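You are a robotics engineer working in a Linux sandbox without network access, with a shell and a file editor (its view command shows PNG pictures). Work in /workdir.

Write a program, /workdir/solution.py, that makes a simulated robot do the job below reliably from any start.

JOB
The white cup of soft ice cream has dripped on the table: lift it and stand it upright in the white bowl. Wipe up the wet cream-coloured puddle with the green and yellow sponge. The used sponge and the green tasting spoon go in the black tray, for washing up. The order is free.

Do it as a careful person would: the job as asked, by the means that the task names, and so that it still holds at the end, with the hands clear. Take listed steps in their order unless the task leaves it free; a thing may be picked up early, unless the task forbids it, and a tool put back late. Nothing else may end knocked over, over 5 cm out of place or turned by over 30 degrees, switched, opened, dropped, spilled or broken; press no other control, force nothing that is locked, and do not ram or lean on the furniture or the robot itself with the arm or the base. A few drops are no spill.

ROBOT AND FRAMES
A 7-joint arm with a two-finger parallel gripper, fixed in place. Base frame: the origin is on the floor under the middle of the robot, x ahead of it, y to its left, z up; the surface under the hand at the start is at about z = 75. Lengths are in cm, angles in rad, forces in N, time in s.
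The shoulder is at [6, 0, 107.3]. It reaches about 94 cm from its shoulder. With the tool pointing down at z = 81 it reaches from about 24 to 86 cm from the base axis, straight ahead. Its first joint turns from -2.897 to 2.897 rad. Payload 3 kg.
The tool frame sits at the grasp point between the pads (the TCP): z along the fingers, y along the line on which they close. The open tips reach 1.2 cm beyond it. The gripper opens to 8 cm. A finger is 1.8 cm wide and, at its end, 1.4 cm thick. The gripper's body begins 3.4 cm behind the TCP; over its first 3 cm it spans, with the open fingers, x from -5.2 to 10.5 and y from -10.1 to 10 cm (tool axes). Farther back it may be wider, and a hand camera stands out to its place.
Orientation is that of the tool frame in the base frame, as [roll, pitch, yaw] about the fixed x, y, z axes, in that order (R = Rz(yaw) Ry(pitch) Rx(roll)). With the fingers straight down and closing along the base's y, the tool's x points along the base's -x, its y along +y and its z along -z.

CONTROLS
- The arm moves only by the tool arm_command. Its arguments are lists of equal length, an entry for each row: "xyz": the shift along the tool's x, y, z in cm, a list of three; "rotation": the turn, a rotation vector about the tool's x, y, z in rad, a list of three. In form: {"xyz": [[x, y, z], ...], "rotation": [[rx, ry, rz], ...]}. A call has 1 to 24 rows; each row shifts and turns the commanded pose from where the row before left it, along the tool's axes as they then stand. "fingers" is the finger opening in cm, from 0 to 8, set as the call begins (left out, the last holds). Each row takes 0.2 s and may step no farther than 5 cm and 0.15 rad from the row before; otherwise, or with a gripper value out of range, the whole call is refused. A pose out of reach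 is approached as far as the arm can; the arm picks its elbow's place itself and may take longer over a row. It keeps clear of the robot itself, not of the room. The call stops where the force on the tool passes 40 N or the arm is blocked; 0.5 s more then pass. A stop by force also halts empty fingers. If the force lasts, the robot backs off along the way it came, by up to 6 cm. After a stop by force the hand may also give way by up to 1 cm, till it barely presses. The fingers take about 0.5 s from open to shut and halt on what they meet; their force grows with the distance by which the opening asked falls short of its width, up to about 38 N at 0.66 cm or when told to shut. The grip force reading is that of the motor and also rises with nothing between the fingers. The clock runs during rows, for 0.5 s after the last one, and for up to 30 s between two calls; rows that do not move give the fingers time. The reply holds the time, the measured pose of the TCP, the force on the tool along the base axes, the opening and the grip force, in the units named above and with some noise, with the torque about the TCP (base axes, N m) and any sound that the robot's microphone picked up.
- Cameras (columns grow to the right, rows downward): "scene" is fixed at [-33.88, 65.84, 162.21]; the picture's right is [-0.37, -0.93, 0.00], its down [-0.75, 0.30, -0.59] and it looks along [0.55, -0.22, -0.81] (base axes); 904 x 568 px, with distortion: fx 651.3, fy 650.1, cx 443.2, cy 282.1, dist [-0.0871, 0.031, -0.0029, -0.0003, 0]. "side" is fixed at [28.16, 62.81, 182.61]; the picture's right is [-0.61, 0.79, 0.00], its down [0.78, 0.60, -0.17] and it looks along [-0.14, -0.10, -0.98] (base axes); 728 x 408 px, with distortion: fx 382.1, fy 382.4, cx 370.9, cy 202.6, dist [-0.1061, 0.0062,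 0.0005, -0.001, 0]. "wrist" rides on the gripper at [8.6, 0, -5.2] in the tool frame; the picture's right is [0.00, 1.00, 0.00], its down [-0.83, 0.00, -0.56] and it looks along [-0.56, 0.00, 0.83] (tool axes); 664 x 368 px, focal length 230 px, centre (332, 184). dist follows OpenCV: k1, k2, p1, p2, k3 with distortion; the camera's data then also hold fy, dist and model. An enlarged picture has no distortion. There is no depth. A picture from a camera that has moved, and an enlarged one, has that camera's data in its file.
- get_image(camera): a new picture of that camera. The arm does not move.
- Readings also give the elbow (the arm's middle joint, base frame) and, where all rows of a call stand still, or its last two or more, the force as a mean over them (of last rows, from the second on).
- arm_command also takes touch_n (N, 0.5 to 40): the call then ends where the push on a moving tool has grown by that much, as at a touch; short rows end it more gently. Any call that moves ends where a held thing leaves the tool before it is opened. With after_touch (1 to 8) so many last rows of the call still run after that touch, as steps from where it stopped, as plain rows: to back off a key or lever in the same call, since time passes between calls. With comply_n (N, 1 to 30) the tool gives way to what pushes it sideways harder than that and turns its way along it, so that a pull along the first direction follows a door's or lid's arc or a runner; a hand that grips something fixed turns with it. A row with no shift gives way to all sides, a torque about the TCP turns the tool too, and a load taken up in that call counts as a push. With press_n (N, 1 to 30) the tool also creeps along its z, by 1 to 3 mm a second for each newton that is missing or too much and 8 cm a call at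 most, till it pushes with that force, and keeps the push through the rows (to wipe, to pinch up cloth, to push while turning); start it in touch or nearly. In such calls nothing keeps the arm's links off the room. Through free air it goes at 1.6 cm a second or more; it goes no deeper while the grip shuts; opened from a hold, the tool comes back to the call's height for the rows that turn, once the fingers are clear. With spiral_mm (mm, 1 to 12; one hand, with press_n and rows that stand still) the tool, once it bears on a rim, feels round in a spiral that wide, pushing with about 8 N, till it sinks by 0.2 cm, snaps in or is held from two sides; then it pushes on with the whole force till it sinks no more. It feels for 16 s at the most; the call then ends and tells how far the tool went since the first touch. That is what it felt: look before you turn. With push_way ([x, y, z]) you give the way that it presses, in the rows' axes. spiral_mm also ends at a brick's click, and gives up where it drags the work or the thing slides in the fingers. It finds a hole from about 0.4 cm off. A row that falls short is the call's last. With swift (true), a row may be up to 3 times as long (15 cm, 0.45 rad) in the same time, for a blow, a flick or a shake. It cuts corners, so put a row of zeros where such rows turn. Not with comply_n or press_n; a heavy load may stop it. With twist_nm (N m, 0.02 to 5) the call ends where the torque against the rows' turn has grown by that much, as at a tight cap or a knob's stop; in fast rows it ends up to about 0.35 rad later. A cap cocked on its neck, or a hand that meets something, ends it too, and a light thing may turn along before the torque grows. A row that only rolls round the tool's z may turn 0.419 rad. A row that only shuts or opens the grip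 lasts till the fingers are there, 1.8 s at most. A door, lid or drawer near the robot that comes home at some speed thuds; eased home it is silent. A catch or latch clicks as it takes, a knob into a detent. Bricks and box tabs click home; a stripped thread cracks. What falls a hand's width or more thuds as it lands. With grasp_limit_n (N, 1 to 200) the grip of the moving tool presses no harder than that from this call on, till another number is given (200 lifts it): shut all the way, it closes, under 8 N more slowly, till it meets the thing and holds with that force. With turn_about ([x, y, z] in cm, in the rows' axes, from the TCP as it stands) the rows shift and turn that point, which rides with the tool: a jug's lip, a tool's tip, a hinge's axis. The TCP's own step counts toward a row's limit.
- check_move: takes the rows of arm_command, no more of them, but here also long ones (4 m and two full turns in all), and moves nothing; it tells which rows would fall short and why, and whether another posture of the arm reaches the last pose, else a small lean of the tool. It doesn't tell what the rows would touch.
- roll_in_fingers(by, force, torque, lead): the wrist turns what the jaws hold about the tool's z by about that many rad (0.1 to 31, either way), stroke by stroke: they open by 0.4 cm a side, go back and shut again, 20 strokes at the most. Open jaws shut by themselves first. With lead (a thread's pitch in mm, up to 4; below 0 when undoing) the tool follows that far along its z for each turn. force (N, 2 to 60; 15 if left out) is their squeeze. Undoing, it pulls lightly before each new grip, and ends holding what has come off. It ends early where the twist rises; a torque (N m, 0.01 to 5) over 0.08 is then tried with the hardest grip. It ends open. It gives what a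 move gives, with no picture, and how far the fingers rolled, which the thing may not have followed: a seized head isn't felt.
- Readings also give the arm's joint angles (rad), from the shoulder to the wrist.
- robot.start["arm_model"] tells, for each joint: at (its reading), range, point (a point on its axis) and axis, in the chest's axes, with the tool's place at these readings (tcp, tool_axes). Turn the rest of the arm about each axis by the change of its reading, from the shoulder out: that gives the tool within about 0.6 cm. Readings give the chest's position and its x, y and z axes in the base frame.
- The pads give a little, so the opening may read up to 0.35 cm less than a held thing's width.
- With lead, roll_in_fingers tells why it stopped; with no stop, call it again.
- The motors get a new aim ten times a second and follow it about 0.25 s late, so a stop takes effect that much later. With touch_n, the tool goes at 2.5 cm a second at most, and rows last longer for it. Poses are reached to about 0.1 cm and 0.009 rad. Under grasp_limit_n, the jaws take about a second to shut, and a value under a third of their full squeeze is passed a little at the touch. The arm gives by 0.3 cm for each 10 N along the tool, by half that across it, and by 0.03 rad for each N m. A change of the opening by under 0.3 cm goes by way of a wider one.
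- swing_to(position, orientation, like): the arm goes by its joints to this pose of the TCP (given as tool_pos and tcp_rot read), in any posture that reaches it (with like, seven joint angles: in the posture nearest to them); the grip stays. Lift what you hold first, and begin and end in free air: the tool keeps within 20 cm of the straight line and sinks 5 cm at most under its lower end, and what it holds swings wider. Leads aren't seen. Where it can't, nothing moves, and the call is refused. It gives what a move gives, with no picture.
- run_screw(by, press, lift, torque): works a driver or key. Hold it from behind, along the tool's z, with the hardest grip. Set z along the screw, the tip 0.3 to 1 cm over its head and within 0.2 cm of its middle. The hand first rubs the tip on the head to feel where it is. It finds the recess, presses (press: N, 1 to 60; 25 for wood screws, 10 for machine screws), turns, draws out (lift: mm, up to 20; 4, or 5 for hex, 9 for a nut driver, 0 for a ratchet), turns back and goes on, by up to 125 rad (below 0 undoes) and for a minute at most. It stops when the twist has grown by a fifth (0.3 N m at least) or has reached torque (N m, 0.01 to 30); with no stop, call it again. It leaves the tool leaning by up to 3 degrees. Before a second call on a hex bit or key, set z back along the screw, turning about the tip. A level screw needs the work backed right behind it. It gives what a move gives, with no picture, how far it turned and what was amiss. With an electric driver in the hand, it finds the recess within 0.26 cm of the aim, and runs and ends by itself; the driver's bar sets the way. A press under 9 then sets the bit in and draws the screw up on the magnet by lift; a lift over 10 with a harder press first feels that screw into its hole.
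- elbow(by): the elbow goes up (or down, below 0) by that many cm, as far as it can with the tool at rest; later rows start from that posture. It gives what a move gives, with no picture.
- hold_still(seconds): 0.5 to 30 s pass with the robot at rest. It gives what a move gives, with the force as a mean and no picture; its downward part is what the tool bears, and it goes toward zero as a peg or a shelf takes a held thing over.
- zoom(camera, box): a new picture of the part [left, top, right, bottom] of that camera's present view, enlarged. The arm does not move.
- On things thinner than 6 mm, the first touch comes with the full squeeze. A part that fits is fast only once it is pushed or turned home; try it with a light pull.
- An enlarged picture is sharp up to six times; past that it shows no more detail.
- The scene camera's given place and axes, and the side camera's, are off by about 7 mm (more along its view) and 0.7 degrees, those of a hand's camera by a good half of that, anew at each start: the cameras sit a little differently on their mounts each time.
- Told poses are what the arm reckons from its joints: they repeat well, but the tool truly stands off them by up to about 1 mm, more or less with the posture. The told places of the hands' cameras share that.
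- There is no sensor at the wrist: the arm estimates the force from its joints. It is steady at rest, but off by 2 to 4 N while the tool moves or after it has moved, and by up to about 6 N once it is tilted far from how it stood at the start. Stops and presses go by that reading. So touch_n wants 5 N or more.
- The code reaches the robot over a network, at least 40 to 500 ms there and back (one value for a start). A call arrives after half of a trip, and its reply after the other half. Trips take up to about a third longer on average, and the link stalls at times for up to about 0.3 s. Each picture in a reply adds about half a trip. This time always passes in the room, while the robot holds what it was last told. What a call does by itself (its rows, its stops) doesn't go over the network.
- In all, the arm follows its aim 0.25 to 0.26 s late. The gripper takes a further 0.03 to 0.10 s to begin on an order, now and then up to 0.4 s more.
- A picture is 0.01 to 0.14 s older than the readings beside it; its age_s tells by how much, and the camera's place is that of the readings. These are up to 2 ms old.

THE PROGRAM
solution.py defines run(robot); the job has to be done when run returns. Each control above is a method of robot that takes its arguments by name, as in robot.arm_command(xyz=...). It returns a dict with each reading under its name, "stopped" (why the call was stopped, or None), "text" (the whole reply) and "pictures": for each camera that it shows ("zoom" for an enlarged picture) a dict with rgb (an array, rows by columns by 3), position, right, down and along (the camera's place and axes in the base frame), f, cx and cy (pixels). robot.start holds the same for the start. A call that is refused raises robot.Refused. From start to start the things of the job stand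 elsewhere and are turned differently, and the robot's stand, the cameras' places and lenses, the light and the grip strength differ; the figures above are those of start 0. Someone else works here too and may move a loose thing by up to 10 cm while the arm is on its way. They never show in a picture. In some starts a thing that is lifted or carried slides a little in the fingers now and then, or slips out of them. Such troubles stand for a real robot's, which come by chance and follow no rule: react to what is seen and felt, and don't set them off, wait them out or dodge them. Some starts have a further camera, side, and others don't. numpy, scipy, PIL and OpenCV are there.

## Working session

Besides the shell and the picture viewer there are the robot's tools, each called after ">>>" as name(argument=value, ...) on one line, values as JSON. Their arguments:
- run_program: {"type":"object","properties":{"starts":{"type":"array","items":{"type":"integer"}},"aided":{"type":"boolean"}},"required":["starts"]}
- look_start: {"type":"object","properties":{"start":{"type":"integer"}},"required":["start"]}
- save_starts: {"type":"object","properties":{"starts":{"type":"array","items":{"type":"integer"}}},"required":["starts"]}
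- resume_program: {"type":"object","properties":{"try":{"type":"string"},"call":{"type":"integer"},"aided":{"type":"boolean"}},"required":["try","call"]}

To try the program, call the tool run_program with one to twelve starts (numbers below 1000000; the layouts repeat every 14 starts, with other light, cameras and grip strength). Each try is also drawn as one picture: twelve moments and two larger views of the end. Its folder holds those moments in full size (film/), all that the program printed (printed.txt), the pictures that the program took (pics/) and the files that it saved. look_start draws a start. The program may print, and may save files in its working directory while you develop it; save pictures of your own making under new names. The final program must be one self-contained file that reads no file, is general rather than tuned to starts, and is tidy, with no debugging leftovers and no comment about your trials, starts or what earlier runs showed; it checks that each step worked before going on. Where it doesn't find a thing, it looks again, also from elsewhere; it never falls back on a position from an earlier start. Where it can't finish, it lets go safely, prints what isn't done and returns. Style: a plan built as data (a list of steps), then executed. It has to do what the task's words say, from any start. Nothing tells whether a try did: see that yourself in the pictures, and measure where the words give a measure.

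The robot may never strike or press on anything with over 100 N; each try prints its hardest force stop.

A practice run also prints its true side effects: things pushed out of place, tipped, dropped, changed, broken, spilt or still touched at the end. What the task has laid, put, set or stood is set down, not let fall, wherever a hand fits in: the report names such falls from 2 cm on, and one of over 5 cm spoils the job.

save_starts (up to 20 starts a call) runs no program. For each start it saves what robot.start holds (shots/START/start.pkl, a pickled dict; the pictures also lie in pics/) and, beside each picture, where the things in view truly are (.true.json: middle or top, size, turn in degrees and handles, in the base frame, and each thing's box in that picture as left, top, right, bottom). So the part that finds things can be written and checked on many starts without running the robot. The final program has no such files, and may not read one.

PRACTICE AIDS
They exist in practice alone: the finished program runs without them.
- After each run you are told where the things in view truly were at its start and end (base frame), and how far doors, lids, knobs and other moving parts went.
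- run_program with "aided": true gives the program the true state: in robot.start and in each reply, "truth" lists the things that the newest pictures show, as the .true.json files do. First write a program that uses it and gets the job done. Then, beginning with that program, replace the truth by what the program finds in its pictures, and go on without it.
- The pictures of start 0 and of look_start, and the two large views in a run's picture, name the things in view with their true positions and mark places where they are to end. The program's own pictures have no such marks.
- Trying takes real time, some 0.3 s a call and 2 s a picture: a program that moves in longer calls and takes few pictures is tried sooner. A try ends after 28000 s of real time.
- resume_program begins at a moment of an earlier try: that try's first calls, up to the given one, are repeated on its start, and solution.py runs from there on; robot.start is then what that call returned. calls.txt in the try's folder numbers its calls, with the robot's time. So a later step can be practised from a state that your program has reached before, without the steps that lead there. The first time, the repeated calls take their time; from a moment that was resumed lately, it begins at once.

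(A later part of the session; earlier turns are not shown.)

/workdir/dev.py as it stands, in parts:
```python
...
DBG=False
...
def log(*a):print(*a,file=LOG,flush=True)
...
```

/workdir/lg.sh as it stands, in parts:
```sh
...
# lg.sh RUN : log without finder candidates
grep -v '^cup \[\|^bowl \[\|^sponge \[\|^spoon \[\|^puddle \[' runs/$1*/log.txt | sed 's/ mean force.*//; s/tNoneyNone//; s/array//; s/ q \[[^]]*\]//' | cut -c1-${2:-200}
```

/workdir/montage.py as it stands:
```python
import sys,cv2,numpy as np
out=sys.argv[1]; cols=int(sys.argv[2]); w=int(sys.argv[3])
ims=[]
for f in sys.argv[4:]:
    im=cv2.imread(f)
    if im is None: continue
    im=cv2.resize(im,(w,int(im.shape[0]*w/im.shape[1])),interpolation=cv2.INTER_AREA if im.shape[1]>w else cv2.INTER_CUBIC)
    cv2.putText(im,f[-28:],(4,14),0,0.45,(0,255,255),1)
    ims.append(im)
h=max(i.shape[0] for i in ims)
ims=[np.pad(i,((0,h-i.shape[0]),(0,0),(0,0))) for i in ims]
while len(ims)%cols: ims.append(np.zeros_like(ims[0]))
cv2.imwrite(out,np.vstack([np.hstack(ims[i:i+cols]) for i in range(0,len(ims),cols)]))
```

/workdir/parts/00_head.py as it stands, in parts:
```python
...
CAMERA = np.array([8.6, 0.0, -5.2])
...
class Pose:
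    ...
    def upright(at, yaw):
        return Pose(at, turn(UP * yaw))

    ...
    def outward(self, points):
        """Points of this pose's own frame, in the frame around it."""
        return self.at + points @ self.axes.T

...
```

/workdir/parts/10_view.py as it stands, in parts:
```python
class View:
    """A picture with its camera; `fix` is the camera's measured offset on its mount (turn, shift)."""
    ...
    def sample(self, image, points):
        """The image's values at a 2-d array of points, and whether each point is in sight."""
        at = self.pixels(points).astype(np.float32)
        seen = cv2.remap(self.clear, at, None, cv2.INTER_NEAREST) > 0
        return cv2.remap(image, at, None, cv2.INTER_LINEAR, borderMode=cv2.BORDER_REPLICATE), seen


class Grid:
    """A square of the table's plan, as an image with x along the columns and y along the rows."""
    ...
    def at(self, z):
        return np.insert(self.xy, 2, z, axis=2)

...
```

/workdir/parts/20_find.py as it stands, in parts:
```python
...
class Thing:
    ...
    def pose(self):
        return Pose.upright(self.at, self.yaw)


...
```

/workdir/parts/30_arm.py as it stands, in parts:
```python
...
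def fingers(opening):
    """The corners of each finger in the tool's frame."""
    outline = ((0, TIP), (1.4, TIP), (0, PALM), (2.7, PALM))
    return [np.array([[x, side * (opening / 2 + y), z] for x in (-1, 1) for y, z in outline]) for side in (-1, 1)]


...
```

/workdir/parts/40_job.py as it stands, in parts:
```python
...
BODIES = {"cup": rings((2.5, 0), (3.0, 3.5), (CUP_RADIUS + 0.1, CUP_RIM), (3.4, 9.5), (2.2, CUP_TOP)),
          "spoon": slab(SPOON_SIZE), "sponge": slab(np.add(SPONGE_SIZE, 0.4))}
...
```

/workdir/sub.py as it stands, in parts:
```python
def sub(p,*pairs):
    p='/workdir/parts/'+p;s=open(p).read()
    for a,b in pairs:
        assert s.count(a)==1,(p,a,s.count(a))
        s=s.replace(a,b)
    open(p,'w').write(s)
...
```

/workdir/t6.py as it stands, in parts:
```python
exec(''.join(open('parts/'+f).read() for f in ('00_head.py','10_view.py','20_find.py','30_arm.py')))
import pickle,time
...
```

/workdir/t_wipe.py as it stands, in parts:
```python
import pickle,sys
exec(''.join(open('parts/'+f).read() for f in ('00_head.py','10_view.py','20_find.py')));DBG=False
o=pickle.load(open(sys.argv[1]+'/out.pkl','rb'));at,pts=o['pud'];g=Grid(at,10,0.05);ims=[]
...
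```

```bash
cd /workdir && cat > pic_at.py <<'EOF'
"""pic_at.py RUN time... -> path of the first wrist picture taken at or after that time"""
import sys,glob,re
def pic_at(run,t):
    d=glob.glob(f'/workdir/runs/{run}*')[0]
    calls=[l.split() for l in open(d+'/calls.txt') if l[0].isdigit()]
    pics=sorted(f for f in glob.glob(d+'/pics/*.png') if '/000_' not in f)
    shots=[c for c in calls if c[3] in('get_image','zoom')]
    assert len(pics)==len(shots),(len(pics),len(shots))
    return next(p for p,c in zip(pics,shots) if float(c[1])>=t-0.06 and 'wrist' in p)
if __name__=='__main__':print(*[pic_at(sys.argv[1],float(t)) for t in sys.argv[2:]])
EOF
python3 montage.py v/a.png 3 640 $(python3 pic_at.py 009_start0 60.6) $(python3 pic_at.py 009_start1 148.8 150.6 316.8 39.6) $(python3 pic_at.py 009_start8 183.6 223.5) $(python3 pic_at.py 009_start2 98.6)
```

```text
(no output)
```

View /workdir/v/a.png

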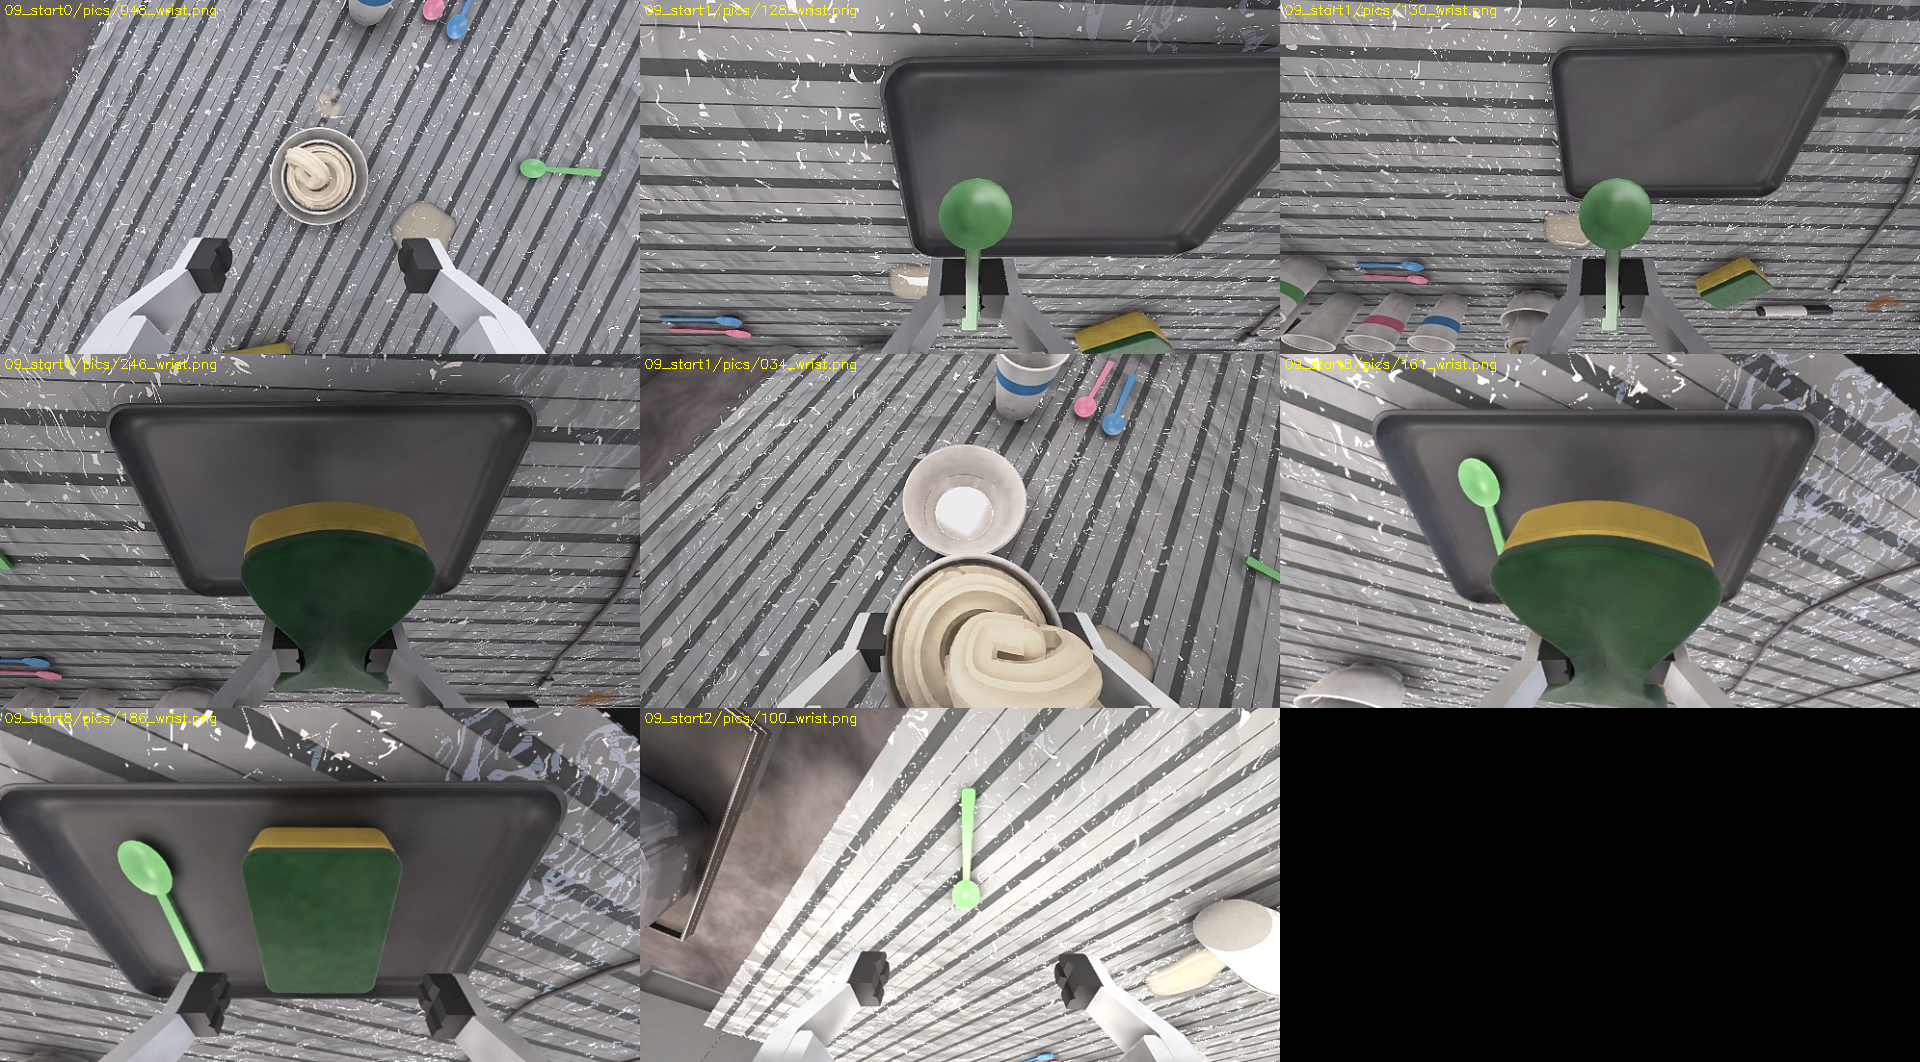

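```bash
cd /workdir && grep '^ 51.1\|^ 45.8' runs/009_start1/log.txt | cut -c1-420; grep "touch_n" runs/009_start{0,1,8}/log.txt | grep cup | cut -c14-175 | head -12; cat runs/009_start1/pics/034_wrist.json | head -c 600; echo; cat > replay.py <<'EOF'
"""Rebuild the wrist views of a dev run with the truth at that time."""
import glob,re,json,ast,os,pickle,sys,time
exec(''.join(open('/workdir/parts/'+f).read() for f in ('00_head.py','10_view.py','20_find.py','30_arm.py','40_job.py')));DBG=False
np.set_printoptions(precision=2,suppress=True,linewidth=190)
def load(run):
    d=glob.glob(f'/workdir/runs/{run}')[0];L=open(d+'/log.txt').read().split('\n')
    m=[l for l in L if l.startswith('CAL')][0];fix=np.array([float(x) for x in re.findall(r'-?[\d.]+(?:e-?\d+)?',m[:m.index(']')])])
    ev=[];T={}
    for l in L:
        m=re.match(r'\s*([\d.]+) \[.*? o ([\d.]+) ([\d.]+)',l)
        if not m:continue
        for n,c,y in re.findall(r' (cup|bowl|spoon|tray|sponge)(\[[^\]]*\])t[^y]*y(None|-?[\d.]+)',l):T={**T,n:(np.array(ast.literal_eval(c)),None if y=='None' else float(y))}
        ev.append((float(m[1]),float(m[2]),float(m[3]),T))
    calls=[l.split() for l in open(d+'/calls.txt') if l[0].isdigit()]
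    pics=sorted(f for f in glob.glob(d+'/pics/*.png') if '/000_' not in f);shots=[c for c in calls if c[3] in('get_image','zoom')]
    first={}
    for e in ev:first={**e[3],**first}
    for p,c in zip(pics,shots):
        if 'wrist' not in p:continue
        t=float(c[1]);e=([x for x in ev if x[0]<=t+.01] or ev[:1])[-1]
        j=json.load(open(p[:-3]+'json'));pic={k:(np.array(v) if isinstance(v,list) else v) for k,v in j.items()};pic['rgb']=cv2.imread(p)[...,::-1].copy()
        v=View(pic);cam=np.array([[0,1,0],[-.829,0,-.559],[-.559,0,.829]]).T;R=v.axes@Rotation.from_matrix(cam).as_matrix().T;pose=Pose(v.place-R@CAMERA,R)
        hid=[pose.outward(c*[1.2,1,1]+[0,0,.2]) for c in fingers(e[1])];T={**first,**e[3]};held=None
        if e[2]>3:
            held=min(BODIES,key=lambda n:np.linalg.norm(T[n][0]-pose.at))
            drop={'cup':6.6,'spoon':1.2,'sponge':2.6}[held];hid.append(Pose.upright(np.r_[T[held][0][:2],pose.at[2]-drop],pose.yaw).outward(BODIES[held]))
        yield dict(t=t,file=p,view=View(pic,fix,hid),T=T,held=held,pose=pose,opening=e[1])
def shown(v,at,z,r=3):return v.sample(v.clear,Grid(at,r,r/3).at(z))[1].mean()
EOF
```

```text
 45.8 [37.8, 82.87, 83.47] q [1.2, 1.4, 0.2, 0.7, -1.2, 0.7, -1.7] F [1.2, -0.8, -1.5] o 6.67 9.8 {'touch_n': 5}  cup[37.9, 83.0, 82.3]t0y106.0
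 51.1 [37.79, 82.91, 82.23] q [1.2, 1.4, 0.2, 0.6, -1.2, 0.7, -1.7] F [0.6, -2.2, 1.5] o 6.67 9.8 {'touch_n': 5}  cup[37.8, 83.0, 81.1]t0y106.0
t0/log.txt: 49.4 [30.8, 79.92, 83.24] q [1.2, 1.1, 0.2, 1.2, -1.4, 0.6, -1.3] F [-0.1, 0.8, -2.1] o 6.65 10.8 {'touch_n': 5}  cup[31.0, 80.0, 82.0]t0y-115.0
t0/log.txt: 54.2 [30.78, 79.88, 82.3] q [1.2, 1.1, 0.2, 1.2, -1.4, 0.6, -1.3] F [-0.7, 0.4, -0.3] o 6.65 10.2 {'touch_n': 5}  cup[31.0, 80.0, 81.1]t0y-115.0 stopp
t1/log.txt: 45.8 [37.8, 82.87, 83.47] q [1.2, 1.4, 0.2, 0.7, -1.2, 0.7, -1.7] F [1.2, -0.8, -1.5] o 6.67 9.8 {'touch_n': 5}  cup[37.9, 83.0, 82.3]t0y106.0
t1/log.txt: 51.1 [37.79, 82.91, 82.23] q [1.2, 1.4, 0.2, 0.6, -1.2, 0.7, -1.7] F [0.6, -2.2, 1.5] o 6.67 9.8 {'touch_n': 5}  cup[37.8, 83.0, 81.1]t0y106.0
t1/log.txt: 61.2 [39.41, 49.59, 82.76] q [1.1, 0.5, 0.0, 2.1, -1.5, 0.8, -0.7] F [2.3, -0.7, -1.3] o 6.67 9.6 {'touch_n': 5}  cup[39.5, 49.6, 81.6]t0y73.0
t1/log.txt: 66.5 [39.39, 49.52, 81.59] q [1.1, 0.6, 0.0, 2.1, -1.5, 0.8, -0.7] F [0.1, -0.6, -0.9] o 6.67 9.3 {'touch_n': 5}  cup[39.5, 49.5, 80.4]t0y73.0 stopped
t1/log.txt: 96.5 [37.64, 82.87, 83.52] q [1.2, 1.4, 0.2, 0.7, -1.3, 0.7, -1.6] F [0.3, 0.5, -2.0] o 6.67 9.3 {'touch_n': 5}  cup[37.7, 83.0, 82.4]t0y107.0
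t1/log.txt:102.2 [37.61, 82.84, 82.23] q [1.2, 1.4, 0.2, 0.6, -1.2, 0.7, -1.7] F [0.5, -0.5, -0.5] o 6.67 9.3 {'touch_n': 5}  cup[37.7, 83.0, 81.1]t0y107.0 stoppe
t8/log.txt: 41.2 [36.84, 75.33, 83.32] q [1.2, 1.0, 0.1, 1.3, -1.4, 0.6, -1.3] F [-1.5, -0.4, -1.0] o 6.6 11.0 {'touch_n': 5}  cup[37.2, 75.4, 81.8]t2y-178.0
t8/log.txt: 45.2 [36.84, 75.27, 82.66] q [1.2, 1.0, 0.1, 1.3, -1.4, 0.6, -1.3] F [-2.2, 0.4, 0.3] o 6.6 11.7 {'touch_n': 5}  cup[37.2, 75.4, 81.2]t2y-178.0 stoppe
{"position": [30.3, 78.64, 97.76], "right": [0.4881, -0.8727, 0.0068], "down": [-0.8393, -0.4715, -0.2707], "along": [0.2395, 0.1264, -0.9627], "f": 230.4, "cx": 332.0, "cy": 184.0, "age_s": 0.041}
```

```bash
cd /workdir; wc -l parts/*.py; ls; ls runs
```

```text
  123 parts/00_head.py
  185 parts/10_view.py
  241 parts/20_find.py
  181 parts/30_arm.py
  214 parts/40_job.py
  332 parts/50_steps.py
 1276 total
__pycache__
base.py
build.sh
dev.py
e.py
fit0.py
kin.py
lg.sh
montage.py
parts
parts_v1
pic_at.py
pics
replay.py
runs
shots
show_truth.py
solution.py
start0
sub.py
t2.py
t3.py
t4.py
t5.py
t6.py
t_bowl.py
t_cal.py
t_cup2.py
t_find.py
t_oth.py
t_wipe.py
v
002_start2
003_start2
004_start11
004_start13
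004_start14
004_start15
004_start2
004_start3
004_start4
004_start7
005_start2
006_start0
007_start0
008_start0
009_start0
009_start1
009_start2
009_start8
```

```bash
cd /workdir; cat parts/00_head.py parts/10_view.py
```

```text
"""Stand the ice cream cup in the bowl, wipe up the puddle, and put sponge and spoon in the tray.

Lengths are in cm, angles in rad, forces in N, all in the robot's base frame.
"""
from contextlib import suppress
from dataclasses import dataclass
from functools import cached_property
from itertools import combinations, islice, product
from typing import Callable

import cv2
import numpy as np
from scipy.optimize import least_squares
from scipy.spatial.transform import Rotation

# The things of the job. Heights count from a thing's foot.
TABLE_HEIGHT = 75.0
CUP_RADIUS, CUP_RIM, CUP_TOP = 3.55, 7.35, 10.8
BOWL_RADIUS, BOWL_RIM, BOWL_FLOOR = 5.5, 4.5, 0.7
SPONGE_SIZE = (9.0, 6.0, 3.2)
SPOON_SIZE = (10.8, 2.5, 0.5)
TRAY_SIZE, TRAY_WALL, TRAY_FLOOR = (25.0, 16.0, 1.6), 1.3, 0.4

# The hand, along its own z from the TCP.
TIP, PALM, WIDEST = 1.2, -3.4, 8.0
CAMERA = np.array([8.6, 0.0, -5.2])

# How the job is done.
HOVER, WIPING_FORCE, ATTEMPTS, ROUNDS = 10.0, 6.0, 3, 3
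SURVEY = [  # the camera's side of the hand, the hand's tilt, its distance short of the things and its height
    (np.pi, 0.0, 12, 33), (-2.2, 0.0, 14, 25), (-1.2, 0.0, 8, 28), (-1.0, 0.85, 2, 20), (0.0, 0.55, 4, 37)]

NEARBY = 20.0    # a search of less reach than this is a close, exact look
PIXEL_MIDDLE = 0.5
UP = np.array([0.0, 0.0, 1.0])


def turn(vector):
    return Rotation.from_rotvec(vector).as_matrix()


def heading(angle):
    """The level unit vector at this angle."""
    return np.array([np.cos(angle), np.sin(angle), 0.0])


def wrapped(angle):
    return (angle + np.pi) % (2 * np.pi) - np.pi


def apart(a, b):
    """The distance of two points in plan."""
    return float(np.hypot(a[0] - b[0], a[1] - b[1]))


def ramp(value, low, high):
    """-1 below low, +1 above high."""
    return np.clip(2 * (value - low) / (high - low) - 1, -1, 1).astype(np.float32)


def block(*spans):
    """Points that fill a box given by its spans along x, y and z."""
    return np.array(list(product(*(np.linspace(a, b, int(abs(b - a) / 1.7) + 2) for a, b in spans))))


def slab(size):
    """Points that fill a box of this size standing on the origin."""
    return block((-size[0] / 2, size[0] / 2), (-size[1] / 2, size[1] / 2), (0, size[2]))


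def rings(*outline):
    """Points on a round body given by its radius at several heights."""
    return np.array([radius * heading(angle) + z * UP for radius, z in outline for angle in np.arange(0, 6.28, 0.3)])


class Setback(Exception):
    """A step didn't go as meant."""


@dataclass
class Pose:
    at: np.ndarray
    axes: np.ndarray

    @staticmethod
    def upright(at, yaw):
        return Pose(at, turn(UP * yaw))

    def __matmul__(self, inner):
        return Pose(self.outward(inner.at), self.axes @ inner.axes)

    @property
    def yaw(self):
        return np.arctan2(self.axes[1, 0], self.axes[0, 0])

    @property
    def inverse(self):
        return Pose(-self.at @ self.axes, self.axes.T)

    def outward(self, points):
        """Points of this pose's own frame, in the frame around it."""
        return self.at + points @ self.axes.T

    def inward(self, points):
        return (points - self.at) @ self.axes

    def moved(self, shift):
        return Pose(self.at + shift, self.axes)

    def raised(self, height):
        return self.moved(height * UP)

    def at_least(self, z):
        return self.raised(max(z - self.at[2], 0))

    def way_to(self, goal, step, turn_step):
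        """Evenly spaced poses on the straight way to the goal."""
        twist = Rotation.from_matrix(goal.axes @ self.axes.T).as_rotvec()
        count = max(1, int(np.ceil(max(np.linalg.norm(goal.at - self.at) / step, np.linalg.norm(twist) / turn_step))))
        return [Pose(self.at + (goal.at - self.at) * k / count, turn(twist * k / count) @ self.axes)
                for k in range(1, count + 1)]


class View:
    """A picture with its camera; `fix` is the camera's measured offset on its mount (turn, shift)."""

    def __init__(self, picture, fix=np.zeros(6), hidden=()):
        self.picture, self.fix, self.hidden = picture, fix, hidden
        self.rgb = picture["rgb"]
        told = np.column_stack([picture["right"], picture["down"], picture["along"]])
        self.axes = Rotation.from_matrix(told).as_matrix() @ turn(fix[:3])
        self.place = picture["position"] + told @ fix[3:]
        self.focal = np.array([picture["f"], picture.get("fy", picture["f"])])
        self.centre = np.array([picture["cx"], picture["cy"]])
        self.dist = np.asarray(picture.get("dist", np.zeros(5)), float)

    def pixels(self, points):
        """Where points of the base frame show; far outside the picture if they don't."""
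        local = (points - self.place) @ self.axes
        depth = np.maximum(local[..., 2], 1e-3)
        x, y = local[..., 0] / depth, local[..., 1] / depth
        r2 = x * x + y * y
        if self.dist.any():
            k1, k2, p1, p2, k3 = self.dist
            radial = np.where(r2 < 2.0, 1 + r2 * (k1 + r2 * (k2 + r2 * k3)), 10.0)
            x, y = (x * radial + 2 * p1 * x * y + p2 * (r2 + 2 * x * x),
                    y * radial + 2 * p2 * x * y + p1 * (r2 + 2 * y * y))
        return np.clip(np.stack([x, y], -1) * self.focal + self.centre - PIXEL_MIDDLE, -1e4, 1e4)

    def on_level(self, pixels, z):
        """The points at height z that these pixels show."""
        flat = (np.asarray(pixels, float).reshape(-1, 1, 2) + PIXEL_MIDDLE - self.centre) / self.focal
        if self.dist.any():
            flat = cv2.undistortPoints(flat, np.eye(3), self.dist)
        rays = np.insert(flat[:, 0], 2, 1.0, axis=1) @ self.axes.T
        return self.place + rays * ((z - self.place[2]) / rays[:, 2:])

    @cached_property
    def clear(self):
        """Mask of the pixels that the hand's own parts don't cover."""
        mask = np.ones(self.rgb.shape[:2], np.uint8)
        for corners in self.hidden:
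            cv2.fillConvexPoly(mask, cv2.convexHull(self.pixels(corners).astype(np.int32)), 0)
        return mask

    @cached_property
    def tones(self):
        """Red, green and blue as shares of the table's own grey, which takes out exposure and colour cast."""
        rgb = cv2.GaussianBlur(self.rgb.astype(np.float32), (0, 0), 0.8)
        below = self.on_level(self.centre if self.axes[2, 2] < -0.3 else self.centre * 0, TABLE_HEIGHT)[0]
        plan, seen = self.sample(rgb, Grid(below, 35, 0.35).at(TABLE_HEIGHT))
        pixels = plan[seen] if seen.sum() > 200 else rgb.reshape(-1, 3)
        grey = pixels.mean(1)
        low, high = np.percentile(grey, [45, 75])
        return cv2.split(rgb / np.maximum(np.median(pixels[(grey >= low) & (grey <= high)], 0), 1))

    @cached_property
    def warmth(self):
        red, green, blue = self.tones
        return ((red + green) / 2 - blue) / (green + 0.05)

    @cached_property
    def cream(self):
        """From -1 to 1, like the masks below; a burnt-out pixel may be cream."""
        light = ramp(self.tones[1], 0.55, 0.75)
        cream = np.minimum.reduce([ramp(self.warmth, 0.07, 0.12), ramp(-self.warmth, -0.45, -0.3), -self.green, light])
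        return np.where(self.rgb[..., 1] > 246, np.maximum(cream, 0.2), cream).astype(np.float32)

    @cached_property
    def green(self):
        red, green, blue = self.tones
        return ramp((green - np.maximum(red, blue)) / (green + 0.1), 0.04, 0.16)

    @cached_property
    def green_or_yellow(self):
        red, green, blue = self.tones
        return ramp((green - blue) / (green + 0.1), 0.14, 0.26)

    @cached_property
    def white(self):
        plain = cv2.morphologyEx(self.tones[1], cv2.MORPH_OPEN, np.ones((5, 5), np.uint8))
        return np.minimum(ramp(plain + 3 * self.warmth, 1.03, 1.2), ramp(-self.warmth, -0.15, -0.1))

    @cached_property
    def white_or_cream(self):
        return np.maximum(self.white, self.cream)

    @cached_property
    def dark(self):
        """Undecided where it is green or yellow, as such things may lie on the dark tray."""
        return ramp(-self.tones[1], -0.8, -0.6) * (1 - np.maximum(self.green, self.green_or_yellow)) / 2

    def sample(self, image, points):
        """The image's values at a 2-d array of points, and whether each point is in sight."""
        at = self.pixels(points).astype(np.float32)
        seen = cv2.remap(self.clear, at, None, cv2.INTER_NEAREST) > 0
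        return cv2.remap(image, at, None, cv2.INTER_LINEAR, borderMode=cv2.BORDER_REPLICATE), seen


class Grid:
    """A square of the table's plan, as an image with x along the columns and y along the rows."""

    def __init__(self, middle, reach, step):
        self.step = step
        self.corner = np.asarray(middle[:2], float) - reach
        ticks = np.arange(int(2 * reach / step) + 1) * step
        self.xy = np.stack(np.meshgrid(ticks, ticks), -1) + self.corner

    def at(self, z):
        return np.insert(self.xy, 2, z, axis=2)

    def place(self, cells):
        return self.corner + np.asarray(cells, float) * self.step


def grain_of(view, middle, table):
    """The direction, in the table's plane, that crosses the stripes of its pattern."""
    grey, seen = view.sample(cv2.cvtColor(view.rgb, cv2.COLOR_RGB2GRAY), Grid(middle, 30, 0.2).at(table))
    dy, dx = np.gradient(cv2.GaussianBlur(grey.astype(np.float32), (0, 0), 1.5))
    doubled = ((dx + 1j * dy) ** 2)[seen]
    mean = doubled.sum()
    for width in (0.8, 0.3, 0.2):
        mean = doubled[np.abs(np.angle(doubled * np.conj(mean))) < width].sum()
    return np.array([np.cos(np.angle(mean) / 2), np.sin(np.angle(mean) / 2), 0.0])


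def stripe_matches(views, middle, table, across, search):
    """Pixels of two views that lie on the same stripe: (first view, second view, pixels, pixels) by pair."""
    step, half = 0.06, 60
    reach = int(search / step)
    along = np.cross(across, UP)
    ticks = np.arange(-42, 42, step)
    lanes = np.arange(-48, 48, 0.25).reshape(-1, 16)
    origin = np.r_[middle[:2], table]
    points = origin + lanes.reshape(-1, 1, 1) * along + ticks[:, None] * across
    profiles = []
    for view in views:
        grey, seen = view.sample(cv2.cvtColor(view.rgb, cv2.COLOR_RGB2GRAY).astype(np.float32), points)
        profiles.append((np.median(grey.reshape(*lanes.shape, -1), axis=1), seen.reshape(*lanes.shape, -1).all(1)))
    links = []
    for i, j in combinations(range(len(views)), 2):
        (first, first_seen), (second, second_seen), pairs = profiles[i], profiles[j], []
        for lane, k in product(range(len(lanes)), range(half + reach, len(ticks) - half - reach, 2 * half)):
            wide = slice(k - half - reach, k + half + reach)
            if not (first_seen[lane, wide].all() and second_seen[lane, wide].all()):
                continue
            score = cv2.matchTemplate(second[lane, wide], first[lane, k - half:k + half], cv2.TM_CCOEFF_NORMED).ravel()
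            best = score.argmax()
            if score[best] > 0.85 and 0 < best < 2 * reach:
                left, peak, right = score[best - 1:best + 2]
                shift = best - reach + 0.5 * (left - right) / (left + right - 2 * peak - 1e-9)
                point = origin + lanes[lane].mean() * along + ticks[k] * across
                pairs.append([point, point + shift * step * across])
        if len(pairs) >= 5:
            pairs = np.array(pairs)
            links.append((i, j, views[i].pixels(pairs[:, 0]), views[j].pixels(pairs[:, 1])))
    return links


def calibrate(views, middle, table):
    """Fit the hand camera's offset and the table's height so that all views agree on the table's stripes.

    Returns the offset, the height and the number of matches that agree with them.
    """
    spread = np.array([0.01, 0.01, 0.01, 0.5, 0.5, 0.5, 1.0])
    across = grain_of(views[-1], middle, table)

    def refit(x):
        return [View(view.picture, x[:6], view.hidden) for view in views]

    def gaps(x):
        now, z = refit(x), table + x[6]
        return np.concatenate([[]] + [(now[i].on_level(a, z) - now[j].on_level(b, z)) @ across for i, j, a, b in links])

    def misfit(x):
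        gap = gaps(x) / 0.08
        softened = np.sign(gap) * np.sqrt(np.log1p(gap * gap))
        return np.r_[softened * np.sqrt(60 / max(len(gap), 60)), x / spread]

    x = np.zeros(7)
    for search in (2.0, 0.5):
        links = stripe_matches(refit(x), middle, table + x[6], across, search)
        x = least_squares(misfit, x, x_scale=spread, max_nfev=40).x
        if abs(x[6]) < 0.4:
            spread[6] = 0.03    # the pictures bear the told height out, and can't better it
    return x[:6], table + x[6], int(np.sum(np.abs(gaps(x)) < 0.12))
```

```bash
cd /workdir; cat parts/20_find.py
```

```text
@dataclass
class Thing:
    """Where a thing is: the middle of its foot and the way it points."""
    at: np.ndarray
    yaw: float = 0.0
    radius: float = 0.0
    points: np.ndarray = None

    @property
    def pose(self):
        return Pose.upright(self.at, self.yaw)


def evidence(views, mask, grid, z):
    """A mask's mean over the views that see each cell of the plan at height z; 0 where none does."""
    total, count = 0, 0
    for view in views:
        values, seen = view.sample(getattr(view, mask), grid.at(z))
        total, count = total + values * seen, count + seen
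    return (total / np.maximum(count, 1)).astype(np.float32)


def disc(radius, grid):
    size = 2 * int(round(radius / grid.step)) + 1
    return cv2.getStructuringElement(cv2.MORPH_ELLIPSE, (size, size))


def local(points, at, yaw):
    """Points in plan, along and across a thing."""
    offset = np.asarray(points)[..., :2] - at[:2]
    return offset @ heading(yaw)[:2], offset @ heading(yaw + np.pi / 2)[:2]


def fit_outline(plan, grid, size, margin, yaws):
    """For each cell, how well a box (with no yaws, a disc) there is filled and has a clear margin, and its yaw."""
    cells = Grid((0, 0), grid.step * int((np.hypot(*size[:2]) / 2 + margin[1]) / grid.step + 1), grid.step).xy
    scores = []
    for yaw in yaws or [0.0]:
        along, across = np.abs(local(cells, np.zeros(2), yaw))
        out = np.maximum(along - size[0] / 2, across - size[1] / 2) if yaws else np.hypot(along, across) - size[0] / 2
        inside, around = out < 0, (out > margin[0]) & (out < margin[1])
        kernel = inside / inside.sum() - around / around.sum()
        scores.append(cv2.filter2D(plan, -1, kernel.astype(np.float32) / 2, borderType=cv2.BORDER_CONSTANT))
    return np.max(scores, 0), np.array(yaws or [0.0])[np.argmax(scores, 0)]


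def peaks(score, grid, least, most=4, gap=4.0):
    """The places of a score's highest separate peaks."""
    score = score.copy()
    for _ in range(most):
        _, best, _, cell = cv2.minMaxLoc(score)
        if best < least:
            return
        yield grid.place(cell)
        cv2.circle(score, cell, int(gap / grid.step), -1, -1)


def blobs(mask, grid):
    """The points in plan of each connected part of a mask, largest first."""
    count, labels, stats, _ = cv2.connectedComponentsWithStats(mask.astype(np.uint8))
    order = sorted(range(1, count), key=lambda k: -stats[k, cv2.CC_STAT_AREA])
    return [grid.xy[labels == k] for k in order[:12]]


def polar(view, image, middle, z, radii, angles):
    rays = np.stack([np.cos(angles), np.sin(angles), 0 * angles], -1)
    return view.sample(image, np.r_[middle[:2], z] + rays[:, None] * radii[:, None])


def fit_rim(view, middle, z, radius, thin, slack=0.2):
    """A level rim near a guess: a light ring with a dark gap inside it if thin, or else a light disc's edge.

    Returns its middle, its radius and the share of the circle in sight along which it shows.
    """
    angles, step = np.linspace(0, 2 * np.pi, 90, endpoint=False), 0.025
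    rows = np.arange(len(angles))[:, None]
    for reach, play in ((1.0, slack), (0.25, 0.1), (0.08, 0.04)):
        radii = radius + np.arange(-100, 101) * step
        light, seen = polar(view, view.tones[1] + 2 * view.warmth * (not thin), middle, z, radii, angles)
        light = cv2.GaussianBlur(light, (0, 0), sigmaX=2, sigmaY=0.1)
        inner, outer = np.roll(light, 9 if thin else 5, 1), np.roll(light, -9 if thin else -5, 1)
        edge = (np.clip(light - inner, -0.1, 0.25) + np.clip(light - outer, -0.1, 0.15)) if thin else inner - outer
        edge = np.tanh(edge / 0.3) * seen
        shifts = np.linspace(-reach, reach, 17)
        tries = np.array(list(product(shifts, shifts, np.linspace(-play, play, 7))))
        columns = 100 + np.rint(tries @ [np.cos(angles), np.sin(angles), 1 + 0 * angles] / step).astype(int)
        best = edge[rows.T, columns].sum(1).argmax()
        middle, radius = middle[:2] + tries[best, :2], radius + tries[best, 2]
    near = rows, columns[best][:, None] + np.arange(-5, 6)
    in_sight, shows = seen[near].all(1), (edge > 0.25)[near].any(1)
    if thin:
        shows = 0.5 * shows + 0.5 * (light - inner > 0.17)[near].any(1)
    else:
        within, _ = polar(view, view.white_or_cream, middle, z, radius - np.array([0.2, 0.35, 0.5]), angles)
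        shows &= within.mean(1) > -0.3
    return middle, radius, np.sum(shows * in_sight) / max(in_sight.sum(), 0.55 * len(angles))


def find_cup(views, near, reach, table):
    """The cup of ice cream: a cream disc inside a thin white rim. Its yaw is the side where the swirl juts out."""
    grid = Grid(near, reach + 6, 0.3)
    score, _ = fit_outline(evidence(views, "cream", grid, table + CUP_RIM + 0.9), grid, (5.4, 5.4), (1.2, 2.4), None)
    found = []
    for guess in peaks(score, grid, 0.25):
        view = steepest(views, guess, table + CUP_RIM)
        middle, radius, share = fit_rim(view, guess, table + CUP_RIM, CUP_RADIUS, thin=True)
        if DBG:print('cup',guess,middle,round(radius,2),round(share,2),round(score.max(),2))
        if share > (0.72 if reach < NEARBY else 0.3):
            found.append((share, Thing(np.r_[middle, table], swirl_side(view, middle, table + CUP_RIM), radius)))
    return max(found, key=lambda pair: pair[0])[1] if found else None


def swirl_side(view, middle, z):
    """The direction in which the ice cream covers the rim and the dark gap inside it, seen from above."""
    angles = np.linspace(0, 2 * np.pi, 72, endpoint=False)
    light, _ = polar(view, view.tones[1], middle, z, CUP_RADIUS + np.linspace(-0.45, 0.3, 16), angles)
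    warmth, _ = polar(view, view.warmth, middle, z, CUP_RADIUS + np.linspace(-0.05, 0.3, 8), angles)
    covered = light.min(1) + 4 * warmth.mean(1)
    return angles[np.argmax(sum(np.roll(covered, k) for k in range(-2, 3)))]


def steepest(views, at, z):
    """The view that has this place in sight from most nearly straight above."""
    def merit(view):
        ray = view.place - np.r_[at[:2], z]
        seen = view.sample(view.clear, Grid(at, 4, 1).at(z))[1]
        return ray[2] / np.linalg.norm(ray) + 2 * seen.mean()
    return max(views, key=merit)


def find_bowl(views, near, reach, table):
    """The bowl, empty or not: a light disc with a round edge of the bowl's size."""
    grid = Grid(near, reach + 8, 0.3)
    width = 2 * BOWL_RADIUS - 0.6
    light = evidence(views, "white_or_cream", grid, table + BOWL_RIM)
    score, _ = fit_outline(light, grid, (width, width), (0.7, 2.0), None)
    found = []
    for guess in peaks(score, grid, 0.3):
        middle, radius, share = fit_rim(steepest(views, guess, table), guess, table + BOWL_RIM, BOWL_RADIUS, thin=False)
        if DBG:print('bowl',guess,middle,round(radius,2),round(share,2),round(score.max(),2))
        if share > (0.7 if reach < NEARBY else 0.55) and abs(radius - BOWL_RADIUS) < 0.25:
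            found.append((share, Thing(np.r_[middle, table], 0.0, radius)))
    return max(found, key=lambda pair: pair[0])[1] if found else None


def find_tray(views, near, reach, table):
    """The tray: a dark box of the tray's size, with lighter table around it."""
    size = (TRAY_SIZE[0] - 0.5, TRAY_SIZE[1] - 0.5)
    yaws = list(np.radians(np.arange(0, 180, 6)))
    middle = near
    for span, step, margin in ((reach + 18, 0.6, (0.3, 2.5)), (20, 0.2, (0.0, 1.5))):
        grid = Grid(middle, span, step)
        dark = cv2.morphologyEx(evidence(views, "dark", grid, table + 1.2), cv2.MORPH_OPEN, disc(1.5, grid))
        score, yaw = fit_outline(dark, grid, size, margin, yaws)
        _, best, _, cell = cv2.minMaxLoc(score - 0.05 * np.linalg.norm(grid.xy - near[:2], axis=2) / reach)
        middle, yaws = grid.place(cell), list(yaw[cell[::-1]] + np.radians(np.arange(-5, 6)))
    tray = Thing(np.r_[middle, table], np.mean(yaws))
    along, across = np.abs(local(grid.xy, tray.at, tray.yaw))
    inside = dark[(along < size[0] / 2) & (across < size[1] / 2)]
    in_sight = np.mean(np.abs(inside) > 0.2)
    if DBG:print('tray',middle,round(best,2),round(in_sight,2),round(inside.mean(),2))
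    return tray if in_sight > 0.35 and inside.mean() > 0.75 * in_sight and best > 0.45 * in_sight else None


def box_of(points):
    """The middle, length, width and yaw of the smallest box around points in plan."""
    middle, (length, width), degrees = cv2.minAreaRect(points.astype(np.float32))
    if length < width:
        length, width, degrees = width, length, degrees + 90
    return np.array(middle, float), length, width, np.radians(degrees)


def find_sponge(views, near, reach, table):
    """The sponge: a block that is green or yellow from its foot to its top."""
    grid = Grid(near, reach + 7, 0.1 if reach < NEARBY else 0.2)
    foot, top = (evidence(views, "green_or_yellow", grid, table + z) > 0 for z in (0.3, SPONGE_SIZE[2] - 0.1))
    for points in blobs(cv2.morphologyEx((foot & top).astype(np.uint8), cv2.MORPH_OPEN, disc(1.4, grid)), grid):
        middle, length, width, yaw = box_of(points)
        filled = len(points) * grid.step ** 2 / (length * width + 1e-6)
        if DBG:print('sponge',middle,round(length,2),round(width,2),round(filled,2))
        if abs(length - SPONGE_SIZE[0]) < 1.2 and abs(width - SPONGE_SIZE[1]) < 1.0 and filled > 0.8:
            return Thing(np.r_[middle, table], yaw)
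    return None


def find_spoon(views, near, reach, table):
    """The green spoon: straight, with a thin handle and a wider head, to which its yaw points."""
    grid = Grid(near, reach + 7, 0.08 if reach < NEARBY else 0.15)
    green = (evidence(views, "green", grid, table + 0.35) > 0).astype(np.uint8)
    green &= 1 - cv2.dilate(cv2.erode(green, disc(1.9, grid)), disc(2.3, grid))
    for points in blobs(cv2.morphologyEx(green, cv2.MORPH_CLOSE, disc(0.25, grid)), grid):
        if len(points) * grid.step ** 2 < 5:
            break
        axis = np.linalg.eigh(np.cov(points.T))[1][:, 1]
        along, across = local(points, points.mean(0), np.arctan2(axis[1], axis[0]))
        low, high = along.min(), along.max()
        ends = [np.ptp(across[along < low + 3]), np.ptp(across[along > high - 3])]
        if DBG:print('spoon',points.mean(0),round(high-low,2),np.array(ends),round(np.ptp(across),2))
        if abs(high - low - SPOON_SIZE[0]) < 1.3 and np.ptp(across) < 3.4 and min(ends) < 0.72 * max(ends):
            axis, middle = axis * np.sign(ends[1] - ends[0]), points.mean(0) + axis * (low + high) / 2
            return Thing(np.r_[middle, table], np.arctan2(axis[1], axis[0]))
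    return None


def find_puddle(views, near, reach, table):
    """The puddle: the largest solid cream patch that lies flat on the table; a dry stain is small and patchy."""
    grid = Grid(near, reach + 6, 0.15)
    cream = (evidence(views, "cream", grid, table + 0.1) > 0.25).astype(np.uint8)
    outlines, _ = cv2.findContours(cream, cv2.RETR_EXTERNAL, cv2.CHAIN_APPROX_NONE)
    cv2.drawContours(cream, outlines, -1, 1, -1)
    for points in blobs(cv2.morphologyEx(cream, cv2.MORPH_OPEN, disc(0.6, grid)), grid):
        middle, radius = cv2.minEnclosingCircle(points.astype(np.float32))
        if DBG:print('puddle',np.array(middle),round(radius,2),round(len(points) * grid.step ** 2,1))
        if len(points) * grid.step ** 2 > 14 and radius < 8:
            return Thing(np.r_[middle, table], 0.0, radius, points)
    return None


def find_film(view, puddle):
    """The points of the puddle's place that still have its tint."""
    grid = Grid(puddle.at, puddle.radius + 3, 0.15)
    warmth, seen = view.sample(view.warmth, grid.at(puddle.at[2]))
    inside = np.linalg.norm(grid.xy - puddle.at[:2], axis=2) < puddle.radius + 0.3
    if seen[inside].mean() < 0.9:
        raise Setback("the puddle's place is out of sight")
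    tinted = (cv2.medianBlur(warmth, 5) - np.median(warmth[seen & ~inside]) > 0.022) & inside & seen
    if DBG:print('film',round(seen[inside].mean(),2),(np.percentile(cv2.medianBlur(warmth, 5)[inside&seen],[50,90,99])-np.median(warmth[seen & ~inside]))*100)
    return grid.xy[cv2.morphologyEx(tinted.astype(np.uint8), cv2.MORPH_OPEN, disc(0.5, grid)) > 0]


def find_others(views, near, reach, table, known):
    """Other light things that stand as high as cups do."""
    grid = Grid(near, reach, 0.3)
    white = evidence(views, "white", grid, table + 6.5)
    for thing in known:
        white[np.linalg.norm(grid.xy - thing.at[:2], axis=2) < thing.radius + 1.5] = -1
    round_patch = disc(CUP_RADIUS, grid).astype(np.float32)
    score = cv2.filter2D((white > 0.2).astype(np.float32), -1, round_patch / round_patch.sum())
    return [Thing(np.r_[at, table], 0.0, CUP_RADIUS + 0.5) for at in peaks(score, grid, 0.25, most=12, gap=6.5)]
```

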